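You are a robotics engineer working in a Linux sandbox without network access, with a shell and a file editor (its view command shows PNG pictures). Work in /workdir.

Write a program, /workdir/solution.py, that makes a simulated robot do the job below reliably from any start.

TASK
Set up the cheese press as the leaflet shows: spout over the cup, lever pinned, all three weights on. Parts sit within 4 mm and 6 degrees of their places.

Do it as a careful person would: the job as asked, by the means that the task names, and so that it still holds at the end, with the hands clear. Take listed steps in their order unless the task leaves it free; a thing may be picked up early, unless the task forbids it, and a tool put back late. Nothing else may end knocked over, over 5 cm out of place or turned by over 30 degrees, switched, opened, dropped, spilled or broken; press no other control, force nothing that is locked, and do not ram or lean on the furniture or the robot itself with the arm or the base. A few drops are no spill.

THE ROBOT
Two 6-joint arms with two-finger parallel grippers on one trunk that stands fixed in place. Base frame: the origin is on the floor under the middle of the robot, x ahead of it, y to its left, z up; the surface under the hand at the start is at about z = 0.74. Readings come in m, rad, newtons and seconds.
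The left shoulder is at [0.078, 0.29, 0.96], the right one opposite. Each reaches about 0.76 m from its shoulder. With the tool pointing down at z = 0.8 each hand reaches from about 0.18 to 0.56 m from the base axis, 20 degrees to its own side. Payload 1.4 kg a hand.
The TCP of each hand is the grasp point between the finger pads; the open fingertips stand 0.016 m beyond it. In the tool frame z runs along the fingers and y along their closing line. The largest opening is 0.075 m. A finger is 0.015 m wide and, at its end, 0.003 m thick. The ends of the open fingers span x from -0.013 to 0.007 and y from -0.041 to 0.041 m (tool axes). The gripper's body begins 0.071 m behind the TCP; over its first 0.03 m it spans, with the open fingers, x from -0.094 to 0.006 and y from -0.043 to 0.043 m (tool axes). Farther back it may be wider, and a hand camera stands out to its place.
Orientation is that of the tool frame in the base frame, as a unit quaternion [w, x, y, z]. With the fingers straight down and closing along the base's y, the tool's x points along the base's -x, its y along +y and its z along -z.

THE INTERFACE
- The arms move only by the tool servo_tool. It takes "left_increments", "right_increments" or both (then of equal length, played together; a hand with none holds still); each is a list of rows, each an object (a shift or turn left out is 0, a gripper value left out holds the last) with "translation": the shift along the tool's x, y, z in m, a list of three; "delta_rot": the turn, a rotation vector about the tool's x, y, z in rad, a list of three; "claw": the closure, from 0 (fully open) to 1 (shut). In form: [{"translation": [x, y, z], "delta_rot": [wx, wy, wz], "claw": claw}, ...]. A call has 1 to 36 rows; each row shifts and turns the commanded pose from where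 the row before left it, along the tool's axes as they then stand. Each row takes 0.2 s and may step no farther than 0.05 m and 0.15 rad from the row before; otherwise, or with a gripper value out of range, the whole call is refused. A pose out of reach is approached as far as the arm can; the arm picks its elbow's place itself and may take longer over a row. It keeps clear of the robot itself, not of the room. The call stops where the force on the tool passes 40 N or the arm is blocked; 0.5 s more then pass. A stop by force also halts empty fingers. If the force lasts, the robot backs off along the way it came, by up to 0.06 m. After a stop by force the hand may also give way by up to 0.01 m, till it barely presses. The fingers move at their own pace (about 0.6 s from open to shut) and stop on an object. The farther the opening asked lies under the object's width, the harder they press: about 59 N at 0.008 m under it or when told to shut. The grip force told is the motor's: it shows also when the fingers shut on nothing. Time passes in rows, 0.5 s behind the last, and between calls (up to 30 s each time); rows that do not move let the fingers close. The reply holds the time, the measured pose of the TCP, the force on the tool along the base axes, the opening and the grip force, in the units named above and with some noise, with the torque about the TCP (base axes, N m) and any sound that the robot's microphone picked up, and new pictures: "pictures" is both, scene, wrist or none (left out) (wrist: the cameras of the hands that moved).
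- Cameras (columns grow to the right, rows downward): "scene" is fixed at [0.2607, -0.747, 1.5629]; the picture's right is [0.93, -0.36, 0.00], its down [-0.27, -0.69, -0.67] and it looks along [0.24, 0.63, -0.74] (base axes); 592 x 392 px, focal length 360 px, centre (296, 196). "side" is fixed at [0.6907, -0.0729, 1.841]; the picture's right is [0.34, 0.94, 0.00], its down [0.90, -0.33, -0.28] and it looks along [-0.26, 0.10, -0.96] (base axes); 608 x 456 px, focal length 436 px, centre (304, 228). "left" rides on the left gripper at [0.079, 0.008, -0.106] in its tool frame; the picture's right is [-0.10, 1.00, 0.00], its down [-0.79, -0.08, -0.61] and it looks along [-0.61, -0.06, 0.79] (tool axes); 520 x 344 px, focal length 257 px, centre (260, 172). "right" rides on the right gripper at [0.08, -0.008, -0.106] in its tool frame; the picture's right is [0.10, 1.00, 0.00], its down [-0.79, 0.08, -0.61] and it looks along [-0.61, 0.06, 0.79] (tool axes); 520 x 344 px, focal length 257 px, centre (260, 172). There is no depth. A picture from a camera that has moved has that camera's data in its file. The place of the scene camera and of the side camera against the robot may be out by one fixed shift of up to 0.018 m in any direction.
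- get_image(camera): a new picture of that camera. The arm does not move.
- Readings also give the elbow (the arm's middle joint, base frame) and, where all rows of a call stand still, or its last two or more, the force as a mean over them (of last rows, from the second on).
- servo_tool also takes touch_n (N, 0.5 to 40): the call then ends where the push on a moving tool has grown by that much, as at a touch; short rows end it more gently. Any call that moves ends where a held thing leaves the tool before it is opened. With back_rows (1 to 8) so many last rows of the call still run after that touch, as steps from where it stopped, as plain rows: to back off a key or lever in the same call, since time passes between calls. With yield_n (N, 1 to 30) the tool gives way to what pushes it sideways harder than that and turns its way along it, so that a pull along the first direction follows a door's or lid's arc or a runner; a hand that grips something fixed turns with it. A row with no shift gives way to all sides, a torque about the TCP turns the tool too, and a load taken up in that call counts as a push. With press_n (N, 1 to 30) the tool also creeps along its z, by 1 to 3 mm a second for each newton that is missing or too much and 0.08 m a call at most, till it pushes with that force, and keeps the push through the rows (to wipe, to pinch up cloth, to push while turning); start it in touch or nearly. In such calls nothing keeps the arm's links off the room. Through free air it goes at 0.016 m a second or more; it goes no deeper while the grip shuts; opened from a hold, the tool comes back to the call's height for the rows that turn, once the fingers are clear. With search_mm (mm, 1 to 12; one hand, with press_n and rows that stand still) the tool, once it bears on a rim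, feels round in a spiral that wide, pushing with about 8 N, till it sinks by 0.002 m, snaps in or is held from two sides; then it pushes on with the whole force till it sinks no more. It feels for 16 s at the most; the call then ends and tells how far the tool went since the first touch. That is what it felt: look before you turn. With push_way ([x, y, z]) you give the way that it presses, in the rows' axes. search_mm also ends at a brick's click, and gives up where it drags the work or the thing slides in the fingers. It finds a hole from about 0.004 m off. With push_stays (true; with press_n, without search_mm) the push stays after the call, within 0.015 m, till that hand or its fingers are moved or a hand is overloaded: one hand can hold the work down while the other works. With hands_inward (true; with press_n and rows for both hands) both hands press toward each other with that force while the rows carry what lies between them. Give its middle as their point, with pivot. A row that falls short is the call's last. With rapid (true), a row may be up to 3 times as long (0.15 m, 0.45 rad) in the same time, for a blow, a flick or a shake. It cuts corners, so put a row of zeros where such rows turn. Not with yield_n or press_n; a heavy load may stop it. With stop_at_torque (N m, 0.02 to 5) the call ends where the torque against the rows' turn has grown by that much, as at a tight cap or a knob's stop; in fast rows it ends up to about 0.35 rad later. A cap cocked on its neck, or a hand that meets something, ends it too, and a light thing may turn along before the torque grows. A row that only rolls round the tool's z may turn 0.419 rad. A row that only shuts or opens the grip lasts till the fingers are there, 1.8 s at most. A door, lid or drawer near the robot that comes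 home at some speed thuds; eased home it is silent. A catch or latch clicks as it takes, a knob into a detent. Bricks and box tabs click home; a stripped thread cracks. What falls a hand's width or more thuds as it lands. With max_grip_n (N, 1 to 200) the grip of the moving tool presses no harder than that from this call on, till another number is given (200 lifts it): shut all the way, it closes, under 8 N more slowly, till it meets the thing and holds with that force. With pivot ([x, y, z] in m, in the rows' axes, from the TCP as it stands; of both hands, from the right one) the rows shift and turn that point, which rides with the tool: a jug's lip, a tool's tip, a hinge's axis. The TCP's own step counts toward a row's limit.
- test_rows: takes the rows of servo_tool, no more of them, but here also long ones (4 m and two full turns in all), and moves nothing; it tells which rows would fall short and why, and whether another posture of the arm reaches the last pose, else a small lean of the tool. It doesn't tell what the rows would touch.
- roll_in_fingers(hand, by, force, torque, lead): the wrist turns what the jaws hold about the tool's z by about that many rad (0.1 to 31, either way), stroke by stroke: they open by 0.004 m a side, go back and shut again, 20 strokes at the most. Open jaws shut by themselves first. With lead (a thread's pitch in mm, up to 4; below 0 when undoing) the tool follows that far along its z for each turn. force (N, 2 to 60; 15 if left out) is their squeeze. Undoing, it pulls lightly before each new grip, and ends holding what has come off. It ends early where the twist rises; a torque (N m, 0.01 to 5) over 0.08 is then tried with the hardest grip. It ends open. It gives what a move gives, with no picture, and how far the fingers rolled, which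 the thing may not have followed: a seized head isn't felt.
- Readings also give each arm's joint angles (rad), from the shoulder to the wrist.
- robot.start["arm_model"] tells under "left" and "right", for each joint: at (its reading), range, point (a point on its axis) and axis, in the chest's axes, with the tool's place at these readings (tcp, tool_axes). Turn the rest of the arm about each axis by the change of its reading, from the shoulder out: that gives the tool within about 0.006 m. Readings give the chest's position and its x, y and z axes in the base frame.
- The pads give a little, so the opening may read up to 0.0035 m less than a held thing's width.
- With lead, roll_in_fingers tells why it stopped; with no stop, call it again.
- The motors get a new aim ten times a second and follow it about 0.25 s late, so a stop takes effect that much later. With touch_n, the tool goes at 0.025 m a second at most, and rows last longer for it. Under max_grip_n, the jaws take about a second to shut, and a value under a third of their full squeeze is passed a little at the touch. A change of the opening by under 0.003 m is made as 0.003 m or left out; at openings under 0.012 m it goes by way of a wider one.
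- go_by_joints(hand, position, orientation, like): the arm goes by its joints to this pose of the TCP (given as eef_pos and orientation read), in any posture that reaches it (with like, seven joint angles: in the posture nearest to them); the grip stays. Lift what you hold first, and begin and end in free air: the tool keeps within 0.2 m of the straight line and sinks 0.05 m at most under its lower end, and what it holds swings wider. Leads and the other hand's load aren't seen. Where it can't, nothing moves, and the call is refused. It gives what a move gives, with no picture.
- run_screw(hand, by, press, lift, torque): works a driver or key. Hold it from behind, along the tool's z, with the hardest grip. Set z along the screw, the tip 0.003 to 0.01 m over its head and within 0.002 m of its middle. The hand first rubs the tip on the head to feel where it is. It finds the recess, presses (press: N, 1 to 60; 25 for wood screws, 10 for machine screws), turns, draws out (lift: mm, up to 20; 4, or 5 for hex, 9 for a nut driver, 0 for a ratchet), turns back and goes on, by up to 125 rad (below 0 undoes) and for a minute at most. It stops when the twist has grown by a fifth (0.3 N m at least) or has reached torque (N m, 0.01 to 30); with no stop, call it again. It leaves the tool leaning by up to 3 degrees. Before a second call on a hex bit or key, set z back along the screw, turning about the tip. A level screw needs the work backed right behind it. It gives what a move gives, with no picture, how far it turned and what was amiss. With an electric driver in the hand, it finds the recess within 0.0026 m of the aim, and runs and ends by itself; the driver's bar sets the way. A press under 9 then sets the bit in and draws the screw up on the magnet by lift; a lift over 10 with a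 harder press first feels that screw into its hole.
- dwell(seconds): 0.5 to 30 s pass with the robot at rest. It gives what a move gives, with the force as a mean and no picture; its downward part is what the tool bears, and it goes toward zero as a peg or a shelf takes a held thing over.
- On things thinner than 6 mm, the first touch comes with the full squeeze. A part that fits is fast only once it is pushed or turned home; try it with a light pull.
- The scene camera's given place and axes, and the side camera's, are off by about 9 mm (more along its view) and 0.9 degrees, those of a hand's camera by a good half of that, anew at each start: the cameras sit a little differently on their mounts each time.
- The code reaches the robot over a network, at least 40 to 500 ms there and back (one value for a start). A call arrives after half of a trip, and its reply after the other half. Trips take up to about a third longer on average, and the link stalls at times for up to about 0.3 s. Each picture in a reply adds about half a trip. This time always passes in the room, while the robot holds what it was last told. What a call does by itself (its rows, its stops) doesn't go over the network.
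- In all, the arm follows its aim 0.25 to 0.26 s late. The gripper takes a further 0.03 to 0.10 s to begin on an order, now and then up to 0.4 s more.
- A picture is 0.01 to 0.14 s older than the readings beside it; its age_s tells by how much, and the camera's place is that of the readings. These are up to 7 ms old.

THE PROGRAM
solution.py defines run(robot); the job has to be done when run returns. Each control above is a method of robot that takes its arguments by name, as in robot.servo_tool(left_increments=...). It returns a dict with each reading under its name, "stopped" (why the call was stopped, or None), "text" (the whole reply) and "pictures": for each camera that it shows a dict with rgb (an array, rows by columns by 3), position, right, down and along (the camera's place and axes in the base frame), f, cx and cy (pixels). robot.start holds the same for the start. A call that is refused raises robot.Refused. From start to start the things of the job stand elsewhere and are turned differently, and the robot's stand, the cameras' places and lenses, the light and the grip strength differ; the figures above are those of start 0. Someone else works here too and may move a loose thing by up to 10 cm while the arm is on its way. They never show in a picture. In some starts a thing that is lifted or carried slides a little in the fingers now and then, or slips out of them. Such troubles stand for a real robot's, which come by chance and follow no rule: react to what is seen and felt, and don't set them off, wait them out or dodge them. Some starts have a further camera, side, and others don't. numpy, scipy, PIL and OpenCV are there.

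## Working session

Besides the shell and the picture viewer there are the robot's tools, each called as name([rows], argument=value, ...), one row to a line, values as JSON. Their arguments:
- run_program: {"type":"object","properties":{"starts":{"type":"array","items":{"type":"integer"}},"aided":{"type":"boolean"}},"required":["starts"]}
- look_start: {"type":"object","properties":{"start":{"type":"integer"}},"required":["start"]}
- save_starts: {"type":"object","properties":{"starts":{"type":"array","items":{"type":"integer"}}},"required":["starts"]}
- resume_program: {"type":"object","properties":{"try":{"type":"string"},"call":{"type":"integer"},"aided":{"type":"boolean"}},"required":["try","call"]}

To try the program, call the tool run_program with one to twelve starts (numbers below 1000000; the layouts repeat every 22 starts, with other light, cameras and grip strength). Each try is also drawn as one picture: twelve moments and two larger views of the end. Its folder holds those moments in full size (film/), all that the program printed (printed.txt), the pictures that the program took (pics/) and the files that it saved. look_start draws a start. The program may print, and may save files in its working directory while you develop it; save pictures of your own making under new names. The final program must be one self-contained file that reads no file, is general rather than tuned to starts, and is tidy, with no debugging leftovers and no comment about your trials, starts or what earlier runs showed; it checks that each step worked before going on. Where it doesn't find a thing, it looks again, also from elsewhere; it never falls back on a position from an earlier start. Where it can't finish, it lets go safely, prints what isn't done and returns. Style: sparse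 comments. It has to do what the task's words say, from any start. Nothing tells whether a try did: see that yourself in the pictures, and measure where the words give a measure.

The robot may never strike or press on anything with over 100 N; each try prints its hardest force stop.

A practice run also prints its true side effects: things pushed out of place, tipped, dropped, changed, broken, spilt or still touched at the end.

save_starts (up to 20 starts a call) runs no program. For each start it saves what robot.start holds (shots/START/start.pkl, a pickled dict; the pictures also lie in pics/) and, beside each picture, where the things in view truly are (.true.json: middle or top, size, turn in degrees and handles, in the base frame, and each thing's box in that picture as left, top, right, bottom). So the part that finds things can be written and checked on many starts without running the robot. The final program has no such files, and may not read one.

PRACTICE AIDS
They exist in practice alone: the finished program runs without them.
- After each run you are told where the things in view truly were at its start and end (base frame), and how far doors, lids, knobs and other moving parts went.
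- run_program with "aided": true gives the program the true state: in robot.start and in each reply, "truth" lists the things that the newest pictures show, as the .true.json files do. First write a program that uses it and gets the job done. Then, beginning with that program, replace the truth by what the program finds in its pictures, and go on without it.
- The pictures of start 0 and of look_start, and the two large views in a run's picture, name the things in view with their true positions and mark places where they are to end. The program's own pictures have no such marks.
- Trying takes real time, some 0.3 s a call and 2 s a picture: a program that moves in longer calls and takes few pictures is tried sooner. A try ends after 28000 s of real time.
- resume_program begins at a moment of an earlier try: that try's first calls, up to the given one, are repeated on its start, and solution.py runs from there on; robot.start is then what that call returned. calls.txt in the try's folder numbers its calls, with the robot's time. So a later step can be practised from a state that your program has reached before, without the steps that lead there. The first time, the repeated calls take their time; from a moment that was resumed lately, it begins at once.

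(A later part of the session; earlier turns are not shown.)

```bash
cd /workdir; sed -n 330,650p src/j_job.py
```

```text
        slack_y = 1.5 if berth.width < 6 * MM else 0.4
        cov = A @ spread((8, slack_y, 8), (3 * slack_y, 20, 3 * slack_y)) @ A.T
        self.world.assume(thing, arm, arm.tool @ inv(berth.held), cov)
        arm.held, arm.gripped, arm.berth, thing.fitted = thing, arm.width, berth, False

    def let_go(self, arm, berth, T):
        """Opens the fingers and draws them back from a thing at the pose T."""
        self.grip(arm, berth.opening, max_grip_n=200)
        self.glide(arm, pose(T[:3, :3] @ berth.way * STANDOFF) @ arm.tool)

    def watch_load(self, arm, *others, free=True):
        """Tells whether the held thing is seen; if it hangs free, it may have slipped far."""
        thing = arm.held
        if arm.emptied:
            raise Trouble('it has slipped out')
        seen = thing in self.look(arm, thing, self.world.base, *others)
        return free and thing.share < GOOD_SHARE and regain(self.views[-1], thing) or seen

    def check_load(self, arm):
        """Makes sure how the held thing sits; if need be, the other hand comes to look."""
        thing, other = arm.held, self.world.other(arm)
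        self.watch_load(arm)
        if thing.share < GOOD_SHARE and self.face(other, [thing]):
            self.look(other, thing)
            if thing.share < GOOD_SHARE:
                regain(self.views[-1], thing)
            self.park(other)

    def spot(self, arm, thing, step, T):
        """Brings the free hand's camera to where it best sees the part meet its support."""
        world, worker = self.world, thing.holder
        support, marks = world.things[step.support], apply(T, step.marks)
        lateral, centre = np.eye(3) - 0.7 * np.outer(*[support.pose[:3, :3] @ step.way] * 2), marks.mean(0)
        shifts = np.concatenate([lateral @ np.c_[np.eye(3), -skew(mark - centre)] for mark in marks])

        def information(eye):
            doubt = 0
            for each, turn in ((thing, 15), (support, 0.3)):
                sight = eye.sight(each.shape, each.pose, eye.screens(each), 200)
                A = sight.rates(np.zeros(6))[2] @ adjoint(inv(each.pose) @ pose(centre))
                weight = 0.05 * sight.weight * np.exp(-(cdist(apply(each.pose, sight.rows[:, 0]), marks).min(1) / 0.055) ** 2)
                doubt = doubt + np.linalg.inv(A.T @ (A * weight[:, None]) + np.linalg.inv(spread(10, turn)))
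            return np.linalg.inv(doubt)

        own = information(Eye(world, worker, worker.tool, worker.width)) + np.linalg.inv(spread(2, 2))
        seats = np.array([self.seat(step, gap) for gap in (0, step.depth / 2)])
        path = worker.solve(seats @ inv(self.seat(step)) @ T @ inv(thing.local))
        path = path[slack(path) > 0]
        beads = body_beads(worker.frames(path), WIDEST).reshape(-1, 3)
        return self.view_from(
            arm, viewpoints(arm, marks, 0.15, 0.34),
            lambda eye, _: 1 / np.trace(shifts @ np.linalg.solve(own + information(eye), shifts.T)),
            (beads, np.tile(GIRTH, len(path))) if len(path) else None)

    def set_free(self, arm, berth, parent=None):
        thing, arm.held = arm.held, None
        T = arm.tool @ inv(berth.grip)
        self.glide(arm, arm.tool, 0)
        thing.attach(parent)
        thing.unsettle(1, 1.5)
        self.let_go(arm, berth, T)

    def put_down(self, arm, thing, T, berth):
        """Sets the held thing on the table at the pose T."""
        turn = berth.grip @ thing.local
        self.travel(arm, arm.solve(shift(z=35) @ T @ berth.grip))
        self.check_load(arm)
        with suppress(Trouble):
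            self.bring(arm, shift(z=8) @ T @ turn @ inv(thing.local), 2 * MM)
            self.glide(arm, shift(z=-6) @ T @ turn @ inv(thing.local), 0, 4 * MM)
        self.set_free(arm, berth)
        lay_down(thing, 3)
        if thing not in self.look(arm, thing):
            thing.known = False
            self.seek(thing, thing.middle)

    def hand_over(self, giver, thing, move, squeeze):
        self.travel(giver, giver.solve(move.at @ inv(thing.local)))
        self.check_load(giver)
        giver.berth = move.berth
        self.take(self.world.other(giver), thing, move.second, squeeze)

    def convey(self, thing, move, lift, squeeze):
        """Makes a planned move, unless only the last part of the way is left; tells whether it did."""
        arm = move.arm
        self.park(self.world.other(arm))
        if not thing.holder:
            self.take(arm, thing, move.first, squeeze)
            self.glide(arm, pose(lift) @ arm.tool, 0.5, 0.01)
            self.check_load(arm)
        elif move.kind == 'relay':
            self.put_down(arm, thing, move.at, move.berth)
            self.unsure = False
        elif move.kind == 'handover':
            self.hand_over(arm, thing, move, squeeze)
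        else:
            return False
        return True

    def choose(self, thing, goal, carry, lift, fitters, askew=False):
        """Plans the next move, with more grips to choose from if the usual ones won't do."""
        for thing.awkward in (False, True):
            move = plan(thing, goal, carry, lift, fitters, self.dislike, askew)
            if move and move.cost < 9:
                break
        return move

    def way_back(self, thing):
        """The next move that returns a held thing to where it was picked up."""
        move = self.choose(thing, shift(z=3) @ thing.origin, LIFT, LIFT, self.world.arms, True)
        return move._replace(kind='relay', at=thing.origin) if move and move.kind == 'fit' else move

    def advance(self, thing, step, aside):
        """Makes the next move that brings a part nearer to its place, or aside; tells whether it has been laid aside."""
        world, seat, holder = self.world, self.seat(step), thing.holder
        carry = -(seat[:3, :3] @ step.way) * (step.depth + HOVER)
        lodged = world.things[step.support].fitted or step.support == 'base'
        lift = carry if lodged and norm(thing.pose[:3, 3] - seat[:3, 3]) < step.depth + 0.01 else LIFT
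        fitters = [] if aside or self.unsure else [world.left] if thing.kind == 'pin' else world.arms
        move = self.choose(thing, seat, carry, lift, fitters)
        if holder and not move:
            move = fitters and self.choose(thing, seat, carry, lift, []) or self.way_back(thing)
        if not move:
            if holder or np.isfinite(effort(thing)) or not (self.make_room(thing) or self.rake(thing)):
                thing.known = bool(holder)
                raise Trouble('no way to grip it')
        elif not self.convey(thing, move, lift, step.squeeze):
            (PinFit if thing.kind == 'pin' else Fit)(self, thing, step, move.berth).run()
            if not self.in_place(thing, step):
                raise Trouble('it is not in its place')
        return aside and holder and not thing.holder

    def locate(self, *things):
        for thing in (self.world.base, *things):
            if not thing.known:
                self.seek(thing, thing.middle if thing.middle[2] > 0.7 else None)

    def mount(self, step, aside=False):
        """Brings a part to its place, or out of the way, whatever happens to it meanwhile."""
        thing, troubles, self.shunned = self.world.things[step.name], 0, ()
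        for _ in range(24):
            try:
                self.locate(thing)
                if thing.reversed:
                    thing.reset(thing.local @ END_FOR_END, spread(1, 0.5), thing.parent)
                    thing.votes = 8.0
                if not aside and not thing.holder and self.in_place(thing, step):
                    self.settle(thing, step)
                    return True
                if self.advance(thing, step, aside):
                    return True
            except Trouble as trouble:
                self.recover(thing, trouble)
                troubles += 1
                self.unsure |= troubles % 3 == 0 and bool(thing.holder)
            if troubles > (2 if aside and not thing.holder else 9):
                break
        return False

    def recover(self, thing, trouble):
        self.reason = trouble
        for arm in self.world.arms:
            held = arm.held
            if held and arm.emptied:
                held.attach(None)
                arm.held, held.known, self.unsure = None, False, False
            elif held and held is not thing:
                with suppress(Trouble):
                    self.set_free(arm, arm.berth, self.world.base)
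                held.fitted = thing.kind == 'pin'

    def loose(self):
        pairs = [(step, self.world.things[step.name]) for step in STEPS]
        return [(step, thing) for step, thing in pairs if thing.known and not thing.fitted]

    def make_room(self, thing):
        """Lays aside the nearest loose part that hinders a grip on a thing; tells whether there was one."""
        others = [pair for pair in self.loose() if pair[1] is not thing]
        others.sort(key=lambda pair: norm(pair[1].middle - thing.middle))
        for n, (step, _) in enumerate(others[:5]):
            if np.isfinite(effort(thing, [other for _, other in others[:n + 1]])):
                return np.isfinite(effort(others[n][1])) and self.mount(step, True)
        return False

    def push(self, thing, lever, T, stroke):
        """Brings the held lever to the pose T behind a thing and begins a stroke, with the other hand watching."""
        arm, other, before, way = lever.holder, self.world.other(lever.holder), thing.middle, unit(stroke)
        self.travel(arm, arm.solve(shift(z=25) @ T @ inv(lever.local)))
        self.watch_load(arm, thing)
        path = arm.solve(pose(np.array([0 * way, 0.06 * way])) @ T @ inv(lever.local))
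        watched = self.face(other, [thing], (body_beads(arm.frames(path), WIDEST).reshape(-1, 3), np.tile(GIRTH, 2)))
        if watched:
            self.look(other, thing, lever)
        if not thing.known or norm(thing.middle - before) > 0.01:
            raise Trouble('it has moved')
        T = pose((thing.middle - before) * (1, 1, 0)) @ T @ inv(lever.local)
        tip = max(apply(lever.local, grid((-0.163, 0.163), (0,), (0.01,))), key=norm)
        self.bring(arm, shift(z=5) @ T, 2 * MM, tip[None])
        for length in (0.01, 0.03, 0.05):
            self.glide(arm, pose(length * way) @ T, 0.4, 3 * MM)
        self.glide(arm, pose(0.03 * way + 0.02 * UP) @ T, 0)
        thing.local = pose(0.04 * way) @ thing.local
        thing.unsettle((5, 5, 0), (0, 0, 15))
        thing.known = watched and thing in self.look(other, thing) and thing.share > GOOD_SHARE

    def rake(self, thing):
        """Pushes a thing that no hand can grip to a handier place, with the end of the lever; tells whether it is there."""
        step, lever = next((pair for pair in self.loose() if pair[1].kind == 'lever'), (None, thing))
        for _ in range(30 * (lever is not thing)):
            try:
                self.locate(lever, thing)
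                found = effort(thing, [other for _, other in self.loose()]) > 5 and sweep(thing, lever)
                move = found and self.choose(lever, *found, LIFT, self.world.arms)
                if not move:
                    break
                if not self.convey(lever, move, LIFT, step.squeeze):
                    self.push(thing, lever, *found)
            except Trouble as trouble:
                self.recover(lever, trouble)
        return lever is not thing and bool(lever.holder) and self.mount(step, True)

    def clear_the_way(self):
        """Lays aside the parts that the growing press would put out of reach."""
        world, places, built, gone = self.world, {'base': self.world.base.pose}, [], []
        for step in STEPS:
            thing = world.things[step.name]
            if built and thing.known and not thing.fitted and effort(thing, gone, built) > min(effort(thing) + 3, 30):
                self.mount(step, True)
            places[step.name] = places[step.support] @ step.at
            built.append((thing.shape, places[step.name]))
            gone.append(thing)

    def unburden(self, thing):
        """Lays aside what lies on a part."""
        for step, other in self.loose():
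            if thing.known and other is not thing:
                P = apply(pose(np.outer((0.3, 0.6, 1), LIFT)) @ thing.pose, thing.shape.probes)
                if gaps_to(other.shape, other.pose, P, 0).min() < 0:
                    self.mount(step, True)

    def look_over(self, things, beside, least=1):
        """Looks at some things from fresh places, until each was seen so many times; gives those that were seen."""
        counts = dict.fromkeys(things, 0)
        for arm in self.world.arms * 2:
            wanted = [thing for thing in things if counts[thing] < least and thing.known]
            if wanted:
                self.park(self.world.other(arm))
                if self.face(arm, wanted):
                    for thing in set(self.look(arm, beside, *wanted)) & set(wanted):
                        counts[thing] += 1
        return [thing for thing in things if counts[thing] and thing.known]

    def mind_the_spout(self):
        """Turns the pan back, under whatever it bears, if it has been knocked round."""
        pan, step = self.world.things['pan'], STEPS[1]
        for _ in range(3):
            if not pan.fitted or self.misfit(pan, step)[2] < 4 * DEG:
                return
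            move = self.choose(pan, self.seat(step), 0 * UP, 0 * UP, self.world.arms)
            with suppress(Trouble):
                if move and move.kind == 'fit':
                    self.park(self.world.other(move.arm))
                    self.take(move.arm, pan, move.first, 30)
                    for _ in range(2):
                        for T in between(pan.pose, self.seat(step), 1 + int(self.misfit(pan, step)[2] / 0.1)):
                            self.bring(move.arm, T @ inv(pan.local), 1.5 * MM, most=3)
                        self.watch_load(move.arm, free=False)
            if pan.holder:
                self.set_free(move.arm, move.berth, self.world.base)
                pan.fitted = True
                self.look(move.arm, pan, self.world.base)

    def inspect(self):
        """Looks the press over; a part that is not in its place counts as loose again."""
        things = [self.world.things[step.name] for step in STEPS]
        for thing in things:
            thing.unsettle(0.3, 0.2)
        seen = self.look_over(things, self.world.base)
        self.mind_the_spout()
        for step, thing in zip(STEPS, things):
            thing.known = thing in seen
            thing.fitted = self.in_place(thing, step, 5 * MM)

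    def assemble(self):
        things = [self.world.things[step.name] for step in STEPS]
        self.clear_the_way()
        for _ in range(3):
            for n, (step, thing) in enumerate(zip(STEPS, things)):
                if not thing.fitted:
                    if n and any(later.fitted for later in things[n:]):
                        raise Trouble(f'the {step.name} has shifted')
                    self.unburden(thing)
                    if not self.mount(step):
                        raise Trouble(f'{step.name}: {self.reason}')
                    self.mind_the_spout()
            self.inspect()
            if all(thing.fitted for thing in things):
                return

    def finish(self):
        """Lays down whatever is still held and takes the hands away."""
        for step in STEPS:
            if self.world.things[step.name].holder:
                self.mount(step, True)
        for arm in self.world.arms * 2:
            with suppress(Trouble):
                if arm.held:
                    self.set_free(arm, arm.berth)
                self.park(arm)


def run(robot):
    job = Job(robot)
    try:
        job.survey()
        job.assemble()
    except Trouble as trouble:
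        print('Stopped:', trouble)
    job.finish()
    missing = [step.name for step in STEPS if not job.world.things[step.name].fitted]
    print('Not done: ' + ', '.join(missing) if missing else 'The press is set up.')
```

```bash
cd /workdir; cat src/g_room.py src/h_plan.py
```

```text
# -------------------------------------------------- keeping clear of things

FAR, WALL, CRUISE = 0.035, 0.65, TABLE + 0.215
PACE = np.array([1.3, 1.2, 1.0, 0.7, 0.7, 0.5])
RISES = pose(np.array([(0, 0, 40), (-20, 0, 30), (0, 20, 30), (0, -20, 30)]) * MM)


def gaps_to(shape, T, P, radii, far=FAR):
    """The least room between a shape at the pose T and each row of spheres."""
    off = P - apply(T, shape.middle)
    gaps = np.sqrt(np.einsum('...i,...i', off, off)) - shape.radius - radii
    near = gaps < far
    if near.any():
        Q, radii = apply(inv(T), P[near]), np.broadcast_to(radii, near.shape)[near]
        boxed = np.maximum.reduce(list((np.abs(Q - shape.middle) + shape.low - shape.middle).T))
        closer = boxed - radii < far
        boxed[closer] = shape.distance(Q[closer])
        gaps[near] = boxed - radii
    return gaps.min(-1)


def gaps_between(P, radii, others, other_radii):
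    """The least room between each row of spheres and one set of other spheres."""
    gaps = np.full(P.shape[:-1], FAR)
    radii = np.broadcast_to(radii, gaps.shape)
    low, high = others.min(0) - 0.16, others.max(0) + 0.16
    near = np.flatnonzero(((P > low) & (P < high)).all(-1))
    for part in np.array_split(near, 1 + len(near) // 10000):
        apart = cdist(P.reshape(-1, 3)[part], others) - other_radii
        gaps.flat[part] = apart.min(1) - radii.flat[part]
    return gaps.min(-1)


class Room:
    """What one arm has to keep clear of; beside is a posture in which to imagine the other arm."""

    def __init__(self, arm, without=(), beside=None):
        world, other, self.arm = arm.world, arm.world.other(arm), arm
        skipped = [*without, arm.held, None if beside is None else other.held]
        things = [t for t in world.things.values() if (t.known or t is world.base) and t not in skipped]
        self.shapes = [(t.shape, t.pose) for t in things] + [(SHELF, EYE)]
        self.beads = body_beads(other.links if beside is None else other.frames(beside), other.width)

    def gaps(self, P, radii):
        above = (P[..., 2] - radii).min(-1) - TABLE
        gaps = [np.minimum(3 * above + MM, above + 8 * MM), WALL - (np.abs(P[..., 1]) + radii).max(-1)]
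        gaps += [gaps_to(shape, T, P, radii) for shape, T in self.shapes]
        return np.minimum.reduce(gaps + [gaps_between(P, radii, self.beads, np.maximum(GIRTH, RADII + 6 * MM))])

    def allowed(self, Q, width):
        """The room that the robot's own guard leaves; it goes by the readings."""
        shelf = gaps_to(SHELF, EYE, hand_beads(chain(self.arm.side, Q)[6], width), HAND[:, 3]) - 9 * MM
        return np.minimum.reduce([shelf] + [0.1 * norm((Q - q) * PACE, axis=1) - 4 * MM for q in self.arm.barred])

    def clearance(self, Q, width=None, loaded=False, least=0.0):
        """The least room at each posture; none where the posture has no more than the least slack."""
        gaps, valid = np.full(Q.shape[:-1], -1.0), slack(Q) > least
        width = np.broadcast_to(self.arm.width if width is None else width, valid.shape).ravel()
        held, index = self.arm.held, np.flatnonzero(valid)
        for part in np.array_split(index, 1 + len(index) // 600) if len(index) else ():
            frames = self.arm.frames(Q.reshape(-1, 6)[part])
            P = body_beads(frames, width[part])
            room = [self.gaps(P, RADII), self.allowed(Q.reshape(-1, 6)[part], width[part]),
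                    gaps_between(P[:, :LINKS], GIRTH[:LINKS], self.beads, GIRTH)]
            if loaded and held:
                T = frames[6] @ held.local
                room += [self.gaps(apply(T, held.shape.probes), MM),
                         gaps_to(held.shape, EYE, apply(inv(T), P[:, :LINKS]), RADII[:LINKS])]
            gaps.flat[part] = np.minimum.reduce(room)
        return gaps


def lowest(arm, Q):
    """The height of the lowest point of the hand and of what it holds."""
    T = arm.frames(Q)[6]
    z = (hand_beads(T, arm.width)[..., 2] - HAND[:, 3]).min(-1)
    return np.minimum(z, apply(T @ arm.held.local, arm.held.shape.probes)[..., 2].min(-1)) if arm.held else z


class Router:
    """Finds a free way for an arm to a posture."""

    def __init__(self, arm, goal, width, margin):
        self.arm, self.width, self.margin, self.room = arm, width, margin, Room(arm)
        self.ends = np.array([arm.q, goal])
        self.least = min(0, slack(self.ends).min() - 0.01)
        self.given = self.room.clearance(self.ends, width, True, self.least)

    def spare(self, Q, margin):
        """How much more room there is than is needed; near the ends, as much as they have will do."""
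        away = norm((Q[:, None] - self.ends) * PACE, axis=2)
        needed = np.minimum((self.given - 1.5 * MM + 0.06 * away).min(1), margin)
        return self.room.clearance(Q, self.width, True, self.least) - needed

    def tightest(self, a, b, margin):
        Q = np.linspace(a, b, 3 + int(norm((b - a) * PACE) / 0.03))
        spare = self.spare(Q, margin)
        return spare.min(), Q[spare.argmin()]

    def clear(self, a, b, margin=None):
        return self.tightest(a, b, margin or self.margin)[0] > 0

    def stairs(self, q):
        """Postures that lead up from q, straight where that is free."""
        arm, stairs = self.arm, [q]
        while q is not None and lowest(arm, q) < CRUISE and len(stairs) < 9:
            steps = arm.solve(RISES @ arm.frames(q)[6] @ arm.local)
            if slack(steps[0]) < 0.08:
                steps[0] = q - [0, 0.08, 0, 0, 0, 0]
            q = next((step for step in steps if self.clear(q, step)), None)
            stairs += [q] * (q is not None)
        return stairs

    def connect(self, up, down, nodes, toll, margin):
        """The cheapest way from one flight of stairs to the other; toll is what a step costs at each height."""
        nodes, last = nodes[slack(nodes) > 0.1], len(up) + len(down) - 1
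        nodes = np.r_[up, down[::-1], nodes[self.spare(nodes, margin) > 3 * MM][:400]]
        tolls, length = toll(lowest(self.arm, nodes)), cdist(nodes * PACE, nodes * PACE) + 1e-9
        cost, sure = (0.05 + length + length ** 2) * (tolls + tolls[:, None]), np.zeros(length.shape, bool)
        for k in range(last):
            sure[k + 1, k] = sure[k, k + 1] = k + 1 != len(up)
        for _ in range(60):
            before, way = dijkstra(cost, indices=0, return_predecessors=True)[1], [last]
            while way[-1] > 0:
                way.append(before[way[-1]])
            if way[-1] < 0:
                return None
            for a, b in zip(way, way[1:]):
                spare, q = (1, None) if sure[a, b] else self.tightest(nodes[a], nodes[b], margin)
                sure[a, b] = sure[b, a] = spare > 0
                if spare <= 0:
                    off = (((nodes - q) * PACE) ** 2).sum(1)
                    along = (off[:, None] - off + length ** 2) / (2 * length)
                    t = np.clip(along, 0, length)
                    cost[~sure & (off[:, None] - 2 * t * along + t * t < (0.02 + min(-2.5 * spare, 0.12)) ** 2)] = np.inf
            if sure[way[:-1], way[1:]].all():
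                return self.straightened(list(nodes[way[::-1]]), toll, margin)

    def straightened(self, way, toll, margin):
        def price(*stops):
            Q = np.concatenate([np.linspace(a, b, 8) for a, b in zip(stops, stops[1:])])
            return norm(np.diff(Q, axis=0) * PACE, axis=1) @ toll(lowest(self.arm, Q[1:]))

        for k in range(len(way) - 2, 0, -1):
            a, via, b = way[k - 1:k + 2]
            if price(a, b) < 1.1 * price(a, via, b) and self.clear(a, b, margin):
                del way[k]
        return way[1:]

    def route(self):
        """Postures to pass, or None. The hand goes over everything, but keeps a load low where all is known."""
        arm, world, (start, goal), way, n = self.arm, self.arm.world, self.ends, None, 800
        A, B = arm.frames(self.ends)[6]
        if norm(A[:3, 3] - B[:3, 3]) < 0.08 and turn_of(inv(A) @ B) < 0.7 and self.clear(start, goal):
            return [goal]
        up, down, random = self.stairs(start), self.stairs(goal), world.random
        if arm.held and len(world.known()) == len(NAMES):
            T = arm.frames(start + random.uniform(-0.1, 1.1, (n, 1)).clip(0, 1) * (goal - start))[6]
            T[:, :2, 3] += random.normal(0, 0.09, (n, 2))
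            T[:, 2, 3] += TABLE + 0.035 + 0.24 * random.random(n) ** 1.7 - lowest(arm, arm.solve(T))
            nodes = arm.solve(T[world.top.beyond(T[:, :3, 3]) < -0.05])
            way = self.connect(up, down, nodes, lambda z: 1 + ((z - TABLE) / 0.07) ** 2, 0.024)
        if not way and self.clear(up[-1], down[-1]):
            way = up[1:] + down[::-1]
        if not way:
            nodes = up[-1] + random.uniform(-0.4, 1.4, (n, 1)).clip(0, 1) * (down[-1] - up[-1])
            nodes += random.normal(0, 0.55, (n, 6)) * random.random((n, 1)) ** 0.7
            way = self.connect(up, down, nodes, lambda z: 0.5 + np.clip((CRUISE - z) / 0.06, 0, 3), self.margin)
        return way


def route(arm, goal, width):
    return Router(arm, goal, width, 0.016).route() or Router(arm, goal, width, 0.008).route()


# ------------------------------------------------------------ planning grips

X, Y, Z = np.eye(3)
STANDOFF, LIFT = 0.055, 0.045 * UP
DEEP, MIDDLE, TIP, EDGE = (-2, 0, 0), (-1, 0, 6), (1.5, 0, 9.5), (-3, 0, 11)

# point between the pads, closing line, width, spots on the pad that may meet the point, cost
PINCHES = {
    'cup': [((0, 0, 23), X, 52.7, [DEEP, MIDDLE], 0), ((0, 0, 10), X, 51.2, [MIDDLE], 2)],
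    'pan': [((*(59.15 * way[:2]), 12.5), way, 3.5, [(-4, 0, 8), TIP], 0)
            for way in rot(2, np.arange(24) * 15 * DEG)[:, :3, 0]] + [((0, -80, 6.5), X, 20, [TIP], 3)],
    'mold': [((42.8, 0, z), X, 5, [(-4, 0, 8), TIP], cost) for z, cost in ((47, 0), (50, 0.2))]
    + [((40, 0, 29.4), Z, 58.8, [DEEP], 3)],
    'follower': [((0, 0, 23), X, 31.8, [MIDDLE, TIP], 0), ((30, 0, 5.9), Z, 11.8, [MIDDLE], 3)],
    'post': [((0, 0, z), way, width, [DEEP], cost) for z, cost in ((55, 0.2), (78, 0), (100, 0.1))
             for way, width in ((X, 34), (Y, 46))] + [
        ((0, 0, z), way, width, [DEEP], cost) for z, cost in ((134, 0.6), (165, 1.5)) for way, width in ((X, 22), (Y, 34))],
    'bar': [((x, 0, 11), Y, 52, [MIDDLE, TIP], x / 90) for x in (0, 25, 55)]
    + [((45, y, 9), Z, 18, [MIDDLE], 0) for y in (-13, 13)] + [((110, 0, 11), X, 16.2, [TIP], 2)],
    'plunger': [((0, 0, z), way, width, [DEEP], cost) for z, cost in ((56, 0), (62, 0.1), (68, 0.4))
                for way, width in ((X, 22), (Y, 34))]
    + [((0, 0, 25), way, 20, [DEEP, MIDDLE], 1) for way in (X, Y)],
    'lever': [((x, 0, z), Y, 14, spots, abs(x) / 90 + cost) for x in (-90, -45, 0, 45, 90)
              for z, spots, cost in ((11, [MIDDLE, TIP], 0), (15, [TIP], 0.8))]
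    + [((x, 0, 10), Z, 20, [MIDDLE, TIP], abs(x) / 200) for x in (-101, -11, 85)],
    'pin': [((0, -23, 0), X, 20, [MIDDLE, TIP], 0), ((0, -23, 1.5), X, 20, [TIP], 0.2), ((0, 12, 0), X, 7.8, [TIP], 2.5)],
    'spindle': [((0, 0, z), X, 8.6, [DEEP, MIDDLE, TIP], cost) for z, cost in ((38, 0.1), (50, 0), (68, 0.5))]
    + [((0, 0, 8), X, 7.6, [MIDDLE, TIP], 2), ((0, 0, 20.5), X, 40, [MIDDLE], 2.5), ((17, 0, 20.5), Z, 3, [TIP], 4)],
    'weight': [((0, 0, z), X, 52, [MIDDLE, TIP], cost) for z, cost in ((8, 0), (10.5, 0.2), (12.5, 1.2))]
    + [((17, 0, 7.5), Z, 15, [MIDDLE], 1)],
}
Grips = namedtuple('Grips', 'poses widths costs')
SKEWABLE = {'post': 2, 'plunger': 2, 'lever': 0}  # the axis about which closing fingers may turn it square
Berth = namedtuple('Berth', 'cost grip width opening way held')
Move = namedtuple('Move', 'cost arm first kind at berth second', defaults=(None,))


def some(rows, index):
    return type(rows)(*(column[index] for column in rows))


def grips_for(thing):
    return pinches(thing, thing.awkward)


@functools.lru_cache(None)
def pinches(thing, finely):
    """Poses of the tool, in a thing's frame, in which the fingers fit round it."""
    rows, angles = [], np.arange(0, 360, 5 if finely else 15) * DEG
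    for point, way, width, spots, cost in PINCHES[thing.kind]:
        across = unit(np.cross(way, Z)) if abs(way[2]) < 0.5 else X
        at = pose(np.array(point) * MM, np.c_[across, way, np.cross(across, way)])
        for (rank, spot), flip, angle in itertools.product(enumerate(spots + [EDGE] * finely), (0, math.pi), angles):
            tool = at @ rot(1, angle) @ rot(2, flip) @ inv(shift(*spot))
            rows.append((tool, width * MM, cost + 0.15 * rank + 2 * (spot is EDGE)))
    grips = Grips(*map(np.array, zip(*rows)))
    shut, parted = (gaps_to(thing.shape, EYE, hand_beads(grips.poses, grips.widths + more), HAND[:, 3])
                    for more in (0, 14 * MM))
    grips = grips._replace(costs=grips.costs + np.maximum(-shut / MM - 0.5, 0) * 0.3)
    grips = some(grips, (shut > -2.5 * MM) & (parted > MM))
    twins = cdist((thing.turns[len(thing.turns) // 2] @ grips.poses).reshape(-1, 16), grips.poses.reshape(-1, 16))
    return some(grips, ~np.tril(twins < 1e-6, -1).any(1))


def strain(Q):
    room, wrist = slack(Q), (Q[..., 4] - HALF) ** 2 + Q[..., 5] ** 2
    return np.where(room > 0.05, 2 * np.maximum(1 - room / 0.35, 0) ** 2 + 0.03 * wrist, np.inf)


def crowding(gaps, least=2.5 * MM):
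    cost = 2 * np.maximum(1 - gaps / (13 * MM), 0) ** 2 + 2 * np.maximum(least - gaps, 0) / MM
    return np.where(gaps > least - 3 * MM, cost, np.inf)


def berths(arm, thing, T, grips, carry, askew=False, room=None):
    """For each grip, the best way to take or leave a thing at the pose T, from which it moves by carry."""
    room, count = room or Room(arm, [thing], arm.world.other(arm).home), len(grips.costs)
    angles = np.array((0, -14, 14, -27, 27) if askew and thing.kind in SKEWABLE else (0,)) * DEG
    centre = pose(thing.shape.middle)
    skews = centre @ rot(SKEWABLE.get(thing.kind, 2), np.repeat(angles, len(thing.turns))) @ inv(centre)
    held = np.tile(thing.turns, (len(angles), 1, 1))[:, None] @ grips.poses
    G, extra = skews[:, None] @ held, 9 * np.repeat(angles, len(thing.turns)) ** 2 + 0.5 * (turn_of(skews) > 0.1)
    Q = arm.solve(pose(np.outer((0, 0.3, 0.65, 1), carry))[:, None, None] @ T @ G)
    cost = strain(Q).max(0) + extra[:, None]
    ok = np.isfinite(cost)
    cost[ok] += crowding(room.clearance(Q[0][ok], np.broadcast_to(grips.widths, ok.shape)[ok] + 12 * MM))
    turn = np.argsort(cost, axis=0)[:3 if count > 5 else 8]
    turn, index = (a[np.isfinite(cost[turn, np.arange(count)])] for a in np.broadcast_arrays(turn, np.arange(count)))
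    best = Berth(np.full(count, np.inf), grips.poses.copy(), grips.widths, np.zeros(count), np.zeros((count, 3)),
                 grips.poses.copy())
    if not len(index):
        return best
    G, held, Q, widths = G[turn, index], held[turn, index], Q[:, turn, index], grips.widths[index]
    cost = strain(Q).max(0) + extra[turn] + 0.5 * crowding(room.clearance(Q, widths).min(0))
    for way, more in itertools.product((-G[:, :3, 2], np.tile(T[2, :3], (len(G), 1))), (32 * MM, 15 * MM)):
        path, opening = pose(np.multiply.outer((0, 0.22, 0.5, 1), way) * STANDOFF) @ G, np.minimum(widths + more, WIDEST)
        own = gaps_to(thing.shape, EYE, hand_beads(path, opening), HAND[:, 3]).min(0)
        Q = arm.solve(T @ path)
        Q[:, (own < -2 * MM) | np.isinf(cost)] = np.nan
        total = (cost + 0.4 * crowding(own, MM) + crowding(room.clearance(Q, opening).min(0))
                 + 0.5 * strain(Q).max(0) + 0.2 * (more < 0.02))
        for i in np.flatnonzero(np.isfinite(total)):
            if total[i] < best.cost[index[i]]:
                for column, values in zip(best, (total, G, widths, opening, way, held)):
                    column[index[i]] = values[i]
    return best


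def cheapest(grips, costs, most):
    """The best grips, each with its whole cost, and their numbers."""
    index = np.argsort(grips.costs + costs)[:most]
    index = index[np.isfinite(costs[index])]
    return some(grips._replace(costs=grips.costs + costs), index), index


def relays(thing, givers, takers, up=None):
    """Ways to put a thing down on the table, so that it can be taken again in a better grip; up is in its own axes."""
    rests, world, turns = resting_poses(thing.shape), thing.world, thing.turns
    rests = rests[apply(rests, thing.shape.probes)[..., 2].max(1) < 0.2]
    rest = rests[np.argmax(rests[:, 2, :3] @ (up if up is not None else X if thing.kind == 'spindle' else Z))]
    ahead, wide, pitch, margin = (0.64, 0.52, 10, 0.012) if thing.awkward else (0.56, 0.44, 20, 0.02)
    x, y, yaw = grid(np.arange(0.26, ahead, 0.04), np.arange(-wide, wide + 0.01, 0.04),
                     np.arange(0, 360, pitch if len(turns) < 24 or abs(rest[2, 2]) < 0.9 else 360) * DEG).T
    spots = pose(np.c_[x, y, 0 * x + TABLE]) @ rot(2, yaw) @ rest
    spots[:, :2, 3] -= apply(spots, thing.shape.centre[None])[:, 0, :2] - np.c_[x, y]
    P = apply(spots, thing.shape.skin[:40])
    gaps = clearances(thing, P)
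    across, behind = apply(inv(world.base.pose), spots[:, :3, 3]).T[:2]
    off_the_press = (behind < -0.1) | (np.abs(across - 0.05) > 0.26)
    index = np.flatnonzero((gaps > margin) & (world.top.beyond(P).max(1) < -0.02) & off_the_press)
    index = world.random.permutation(index)[:500]
    spots, total, sides = spots[index], 0.5 * np.maximum(1 - gaps[index] / FAR, 0), []
    for farther in () if takers else (0.05, 0.1, 0.15):
        total += 1 - clearances(thing, P[index] + farther * X) / FAR
    parties = [(givers, shift(z=3)), (takers, EYE)][:1 + bool(takers)]
    for options, above_rest in parties:
        sides.append([])
        for arm, grips in options.items():
            hand = hand_beads(above_rest @ rest @ turns[:, None] @ grips.poses, grips.widths)
            above = (hand[..., 2] - HAND[:, 3]).min(-1) > 0
            index = np.flatnonzero(above.any(0))[:10]
            if len(index):
                turn, k = np.nonzero(above[:, index])
                cost = strain(arm.solve(spots[:, None] @ turns[turn] @ grips.poses[index[k]])) + grips.costs[index[k]]
                sides[-1].append((arm, index, cost.min(1)))
        total = total + np.min([cost for _, _, cost in sides[-1]] + [np.full(len(spots), np.inf)], axis=0)
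    for _ in range(7):
        if not np.isfinite(total).any():
            return
        i, found = total.argmin(), []
        total += 1.0 * (norm(spots[:, :3, 3] - spots[i, :3, 3], axis=1) < 0.07)
        for (options, above_rest), side in zip(parties, sides):
            arm, index, _ = min(side, key=lambda option: option[2][i])
            grips = some(options[arm], index)
            fits = berths(arm, thing, above_rest @ spots[i], grips, 0.04 * UP)
            k = np.argmin(grips.costs + fits.cost)
            found.append((grips.costs[k] + fits.cost[k], arm, index[k], some(fits, k)))
        yield Move(sum(option[0] for option in found), found[0][1], found[0][2], 'relay', spots[i], found[0][3])


def handovers(thing, giver, gives, takes):
    """Ways to pass a thing to the other hand; the berths are those of the giver and of the taker."""
    world, turns = thing.world, thing.turns[::1 + len(thing.turns) // 12]
    taker, random, few = world.other(giver), world.random, np.r_[0:2 * len(FINGER_BEADS):2, -len(HAND_BEADS):0]
    G = (turns[:, None] @ takes.poses).reshape(-1, 4, 4)
    widths, costs = np.tile(takes.widths, len(turns)), np.tile(takes.costs, len(turns))
    opening, steps = np.minimum(widths + 30 * MM, WIDEST), pose(np.outer((0, -0.5, -1), Z) * STANDOFF)[:, None]
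    given = np.minimum(gives.widths + 24 * MM, WIDEST)
    path = hand_beads(G @ steps, opening)
    costs = costs + crowding(gaps_to(thing.shape, EYE, path, HAND[:, 3]).min(0), MM) / 3
    hands = [hand_beads(T @ steps[:, 0], width)[:, few].reshape(-1, 3) for T, width in zip(gives.poses, given)]
    gaps = np.array([gaps_between(path[:, :, few], HAND[few, 3], hand, np.tile(HAND[few, 3], 3)).min(0) for hand in hands])
    pairs = crowding(gaps / 1.7 - 6 * MM) + gives.costs[:, None] + costs
    i, j = np.unravel_index(np.argsort(pairs, axis=None)[:60], pairs.shape)
    n = 2500
    tools = pose(random.uniform((0.3, -0.15, 0.86), (0.55, 0.15, 1.1), (n, 3))) @ heading(
        *random.uniform((-40, 10, -115), (90, 105, 115), (n, 3)).T * np.c_[[taker.side, 1, 1]])
    tools = tools[slack(taker.solve(tools)) > 0.25][:900]
    at = tools[:, None] @ inv(G[j])
    total = pairs[i, j] + strain(taker.solve(tools))[:, None] + strain(giver.solve(at @ gives.poses[i]))
    total += (1 - at[..., 2, 2]) * (1 if thing.kind == 'mold' else 0.15)
    total += (4 * (tools[:, 2, 3] - 0.95) + (world.top.beyond(tools[:, :3, 3]) > -0.08))[:, None]
    rooms = [Room(arm, [thing], world.other(arm).home) for arm in (giver, taker)]
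    for a, b in zip(*np.unravel_index(np.argsort(total + 0.3 * random.random(total.shape), axis=None)[:60], total.shape)):
        T, first, second = at[a, b], gives.poses[i[b]], G[j[b]]
        Q = [arm.solve(T @ grip @ steps[:, 0]) for arm, grip in ((giver, first), (taker, second))]
        if np.isinf(total[a, b] + strain(np.array(Q)).max()):
            continue
        P = body_beads(giver.frames(Q[0]), given[i[b]]), body_beads(taker.frames(Q[1]), opening[j[b]])
        gaps = [room.clearance(q, WIDEST).min() for room, q in zip(rooms, Q)]
        gaps += [rooms[0].gaps(apply(T, thing.shape.probes), 0)]
        gaps += [gaps_to(thing.shape, T, p[:, :LINKS], RADII[:LINKS]).min() for p in P]
        gaps += [gaps_between(p[:, :LINKS], GIRTH[:LINKS], o[0], GIRTH).min() + 0.012 for p, o in (P, P[::-1])]
        yield Move(total[a, b] + crowding(min(gaps) / 2.7, 6 * MM), giver, i[b], 'handover', T,
                   Berth(0, first, gives.widths[i[b]], given[i[b]], -first[:3, 2], first),
                   Berth(0, second, widths[j[b]], opening[j[b]], -second[:3, 2], second))


def pickups(arm, thing, lift, room=None):
    """The grips in which an arm has a thing or can take it, and their berths."""
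    if thing.holder:
        own = Grips(inv(thing.local)[None], np.array([arm.width]), np.zeros(1))
        return own, Berth(np.zeros(1), own.poses, own.widths, own.widths, Z[None], own.poses)
    return grips_for(thing), berths(arm, thing, thing.pose, grips_for(thing), lift, True, room)


def effort(thing, without=(), imagined=()):
    """What it would cost to pick a thing up without some things in its way, and with some other shapes."""
    costs = []
    for arm in thing.world.arms:
        room = Room(arm, [thing, *without], thing.world.other(arm).home)
        room.shapes += imagined
        grips, first = pickups(arm, thing, LIFT, room)
        costs.append((grips.costs + first.cost).min())
    return min(costs)


def strokes_for(thing):
    """Straight pushes that bring a thing on toward a handy place, the best first."""
    shifts = grid(np.arange(-30, 31), np.arange(-30, 31), (0,)) / 100
    at = thing.middle + shifts
    gaps = clearances(thing, apply(thing.pose, thing.shape.probes[::3]) + shifts[:, None])
    gaps = np.minimum(gaps, -0.05 - thing.world.top.beyond(at)).reshape(61, 61)
    crowd = np.clip(1 - gaps / 0.025, 0, 5) ** 2
    far = np.min([norm((at - arm.foot[:3, 3])[:, :2], axis=1) for arm in thing.world.arms], 0).clip(0.55)
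    rest, toll = (far + np.maximum(0.32 - at[:, 0], 0)).reshape(61, 61) + 0.1 * crowd, 0.001 + 0.004 * crowd
    for n in range(80):
        rest = np.minimum(rest, cv2.erode(rest, cv2.getStructuringElement(n % 2, (3, 3))) + toll)
    angles, lengths = grid(np.arange(0, 360, 5) * DEG, (0.04, 0.08, 0.13, 0.19)).T
    strokes = rot(2, angles)[:, :3, 0] * lengths[:, None]
    i, j, _ = np.round(30 + 100 * np.multiply.outer(np.linspace(0.1, 1, 12), strokes)).astype(int).transpose(2, 0, 1)
    gain = rest[30, 30] - rest[i[-1], j[-1]] - 70 * lengths * toll[i, j].mean(0)
    gain[gaps[i, j].min(0) < min(0.004, gaps[30, 30] - 2 * MM)] = 0
    return strokes[np.argsort(-gain)[:(gain > 0).sum()]]


def sweep(thing, lever):
    """A pose of the lever, and a stroke with which its end pushes a thing near its foot; None if there is none."""
    P, centre = apply(thing.pose, thing.shape.probes), apply(thing.pose, thing.shape.centre)
    tall, probes, grips, options = P[:, 2].max() > TABLE + 0.04, lever.shape.probes, grips_for(lever), []
    flank = grid((-90, 90), (8, 18, 28) + (40, 55) * (not tall), (0,))
    butt = grid((-22, 0, 22) + (158, 180, 202) * (not tall), (48, 60, 72), (-90, 90))
    yaw, slope, roll = np.r_[flank, butt].T * DEG
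    attitudes = rot(2, yaw) @ rot(1, slope) @ rot(0, roll) @ shift(z=-10)
    for stroke in strokes_for(thing)[:30:2]:
        way = unit(stroke)
        for T in np.r_[attitudes, attitudes @ END_FOR_END]:
            T = rot(2, math.atan2(way[1], way[0])) @ T
            L = apply(T, probes)
            floor = L[:, 2].min()
            T = pose(np.r_[(centre - L[L[:, 2] < floor + 9 * MM].mean(0))[:2], TABLE + MM - floor]) @ T
            backs = pose(-np.outer(np.arange(0.01, 0.12, 0.003), way)) @ T
            T = backs[np.argmax(gaps_to(thing.shape, thing.pose, apply(backs, probes), 0) > 0.01)]
            path = apply(pose(np.outer(np.linspace(0, 1, 8), stroke + 0.01 * way)) @ T, probes)
            if min(gaps_to(t.shape, t.pose, path, 0).min() for t in thing.world.known() if t not in (thing, lever)) > 8 * MM:
                toil = min((berths(arm, lever, T, grips, stroke).cost + grips.costs).min() for arm in thing.world.arms)
                if lever.holder:
                    toil = min(toil + 5, berths(lever.holder, lever, T, pickups(lever.holder, lever, LIFT)[0], stroke).cost[0])
                options += [(toil - 20 * norm(stroke), T, stroke)] * int(np.isfinite(toil))
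        if len(options) > 12 or any(option[0] < 0 for option in options):
            break
    return min(options, key=lambda option: option[0])[1:] if options else None


def plan(thing, goal, carry, lift, fitters, dislike, askew):
    """The best next move toward the goal, or None; its field 'first' is the berth at which to take the thing.

    Without fitters, the thing is only to be laid aside."""
    holder, moves, givers, firsts = thing.holder, [], {}, {}
    finals = {arm: berths(arm, thing, goal, grips_for(thing), carry, askew) for arm in fitters}
    for arm in [holder] if holder else thing.world.arms:
        own, first = pickups(arm, thing, lift)
        first.cost[:] += dislike(thing.pose @ first.grip)
        givers[arm], numbers = cheapest(own, first.cost, 24)
        firsts[arm] = some(first, numbers)
        if arm in fitters:
            final = berths(arm, thing, goal, own, carry, askew) if holder else finals[arm]
            cost = own.costs + first.cost + final.cost
            k = cost.argmin()
            moves.append(Move(cost[k], arm, some(first, k), 'fit', goal, some(final, k)))
    if all(move.cost > (6 if holder else 3.5) for move in moves):
        takers = {arm: cheapest(grips_for(thing), finals[arm].cost, 30)[0] for arm in fitters}
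        more = [move._replace(cost=move.cost + 2) for move in relays(thing, givers, takers)]
        for arm in givers:
            takes = takers.get(thing.world.other(arm))
            if takes and len(takes.costs) and len(givers[arm].costs):
                more += [move._replace(cost=move.cost + 3.5) for move in handovers(thing, arm, givers[arm], takes)]
        if thing.awkward and not any(np.isfinite(move.cost) for move in moves + more):
            more = list(relays(thing, givers, {}, thing.pose[2, :3]))
        moves += [move._replace(first=some(firsts[move.arm], move.first)) for move in more]
    return min((move for move in moves if np.isfinite(move.cost)), key=lambda move: move.cost, default=None)
```

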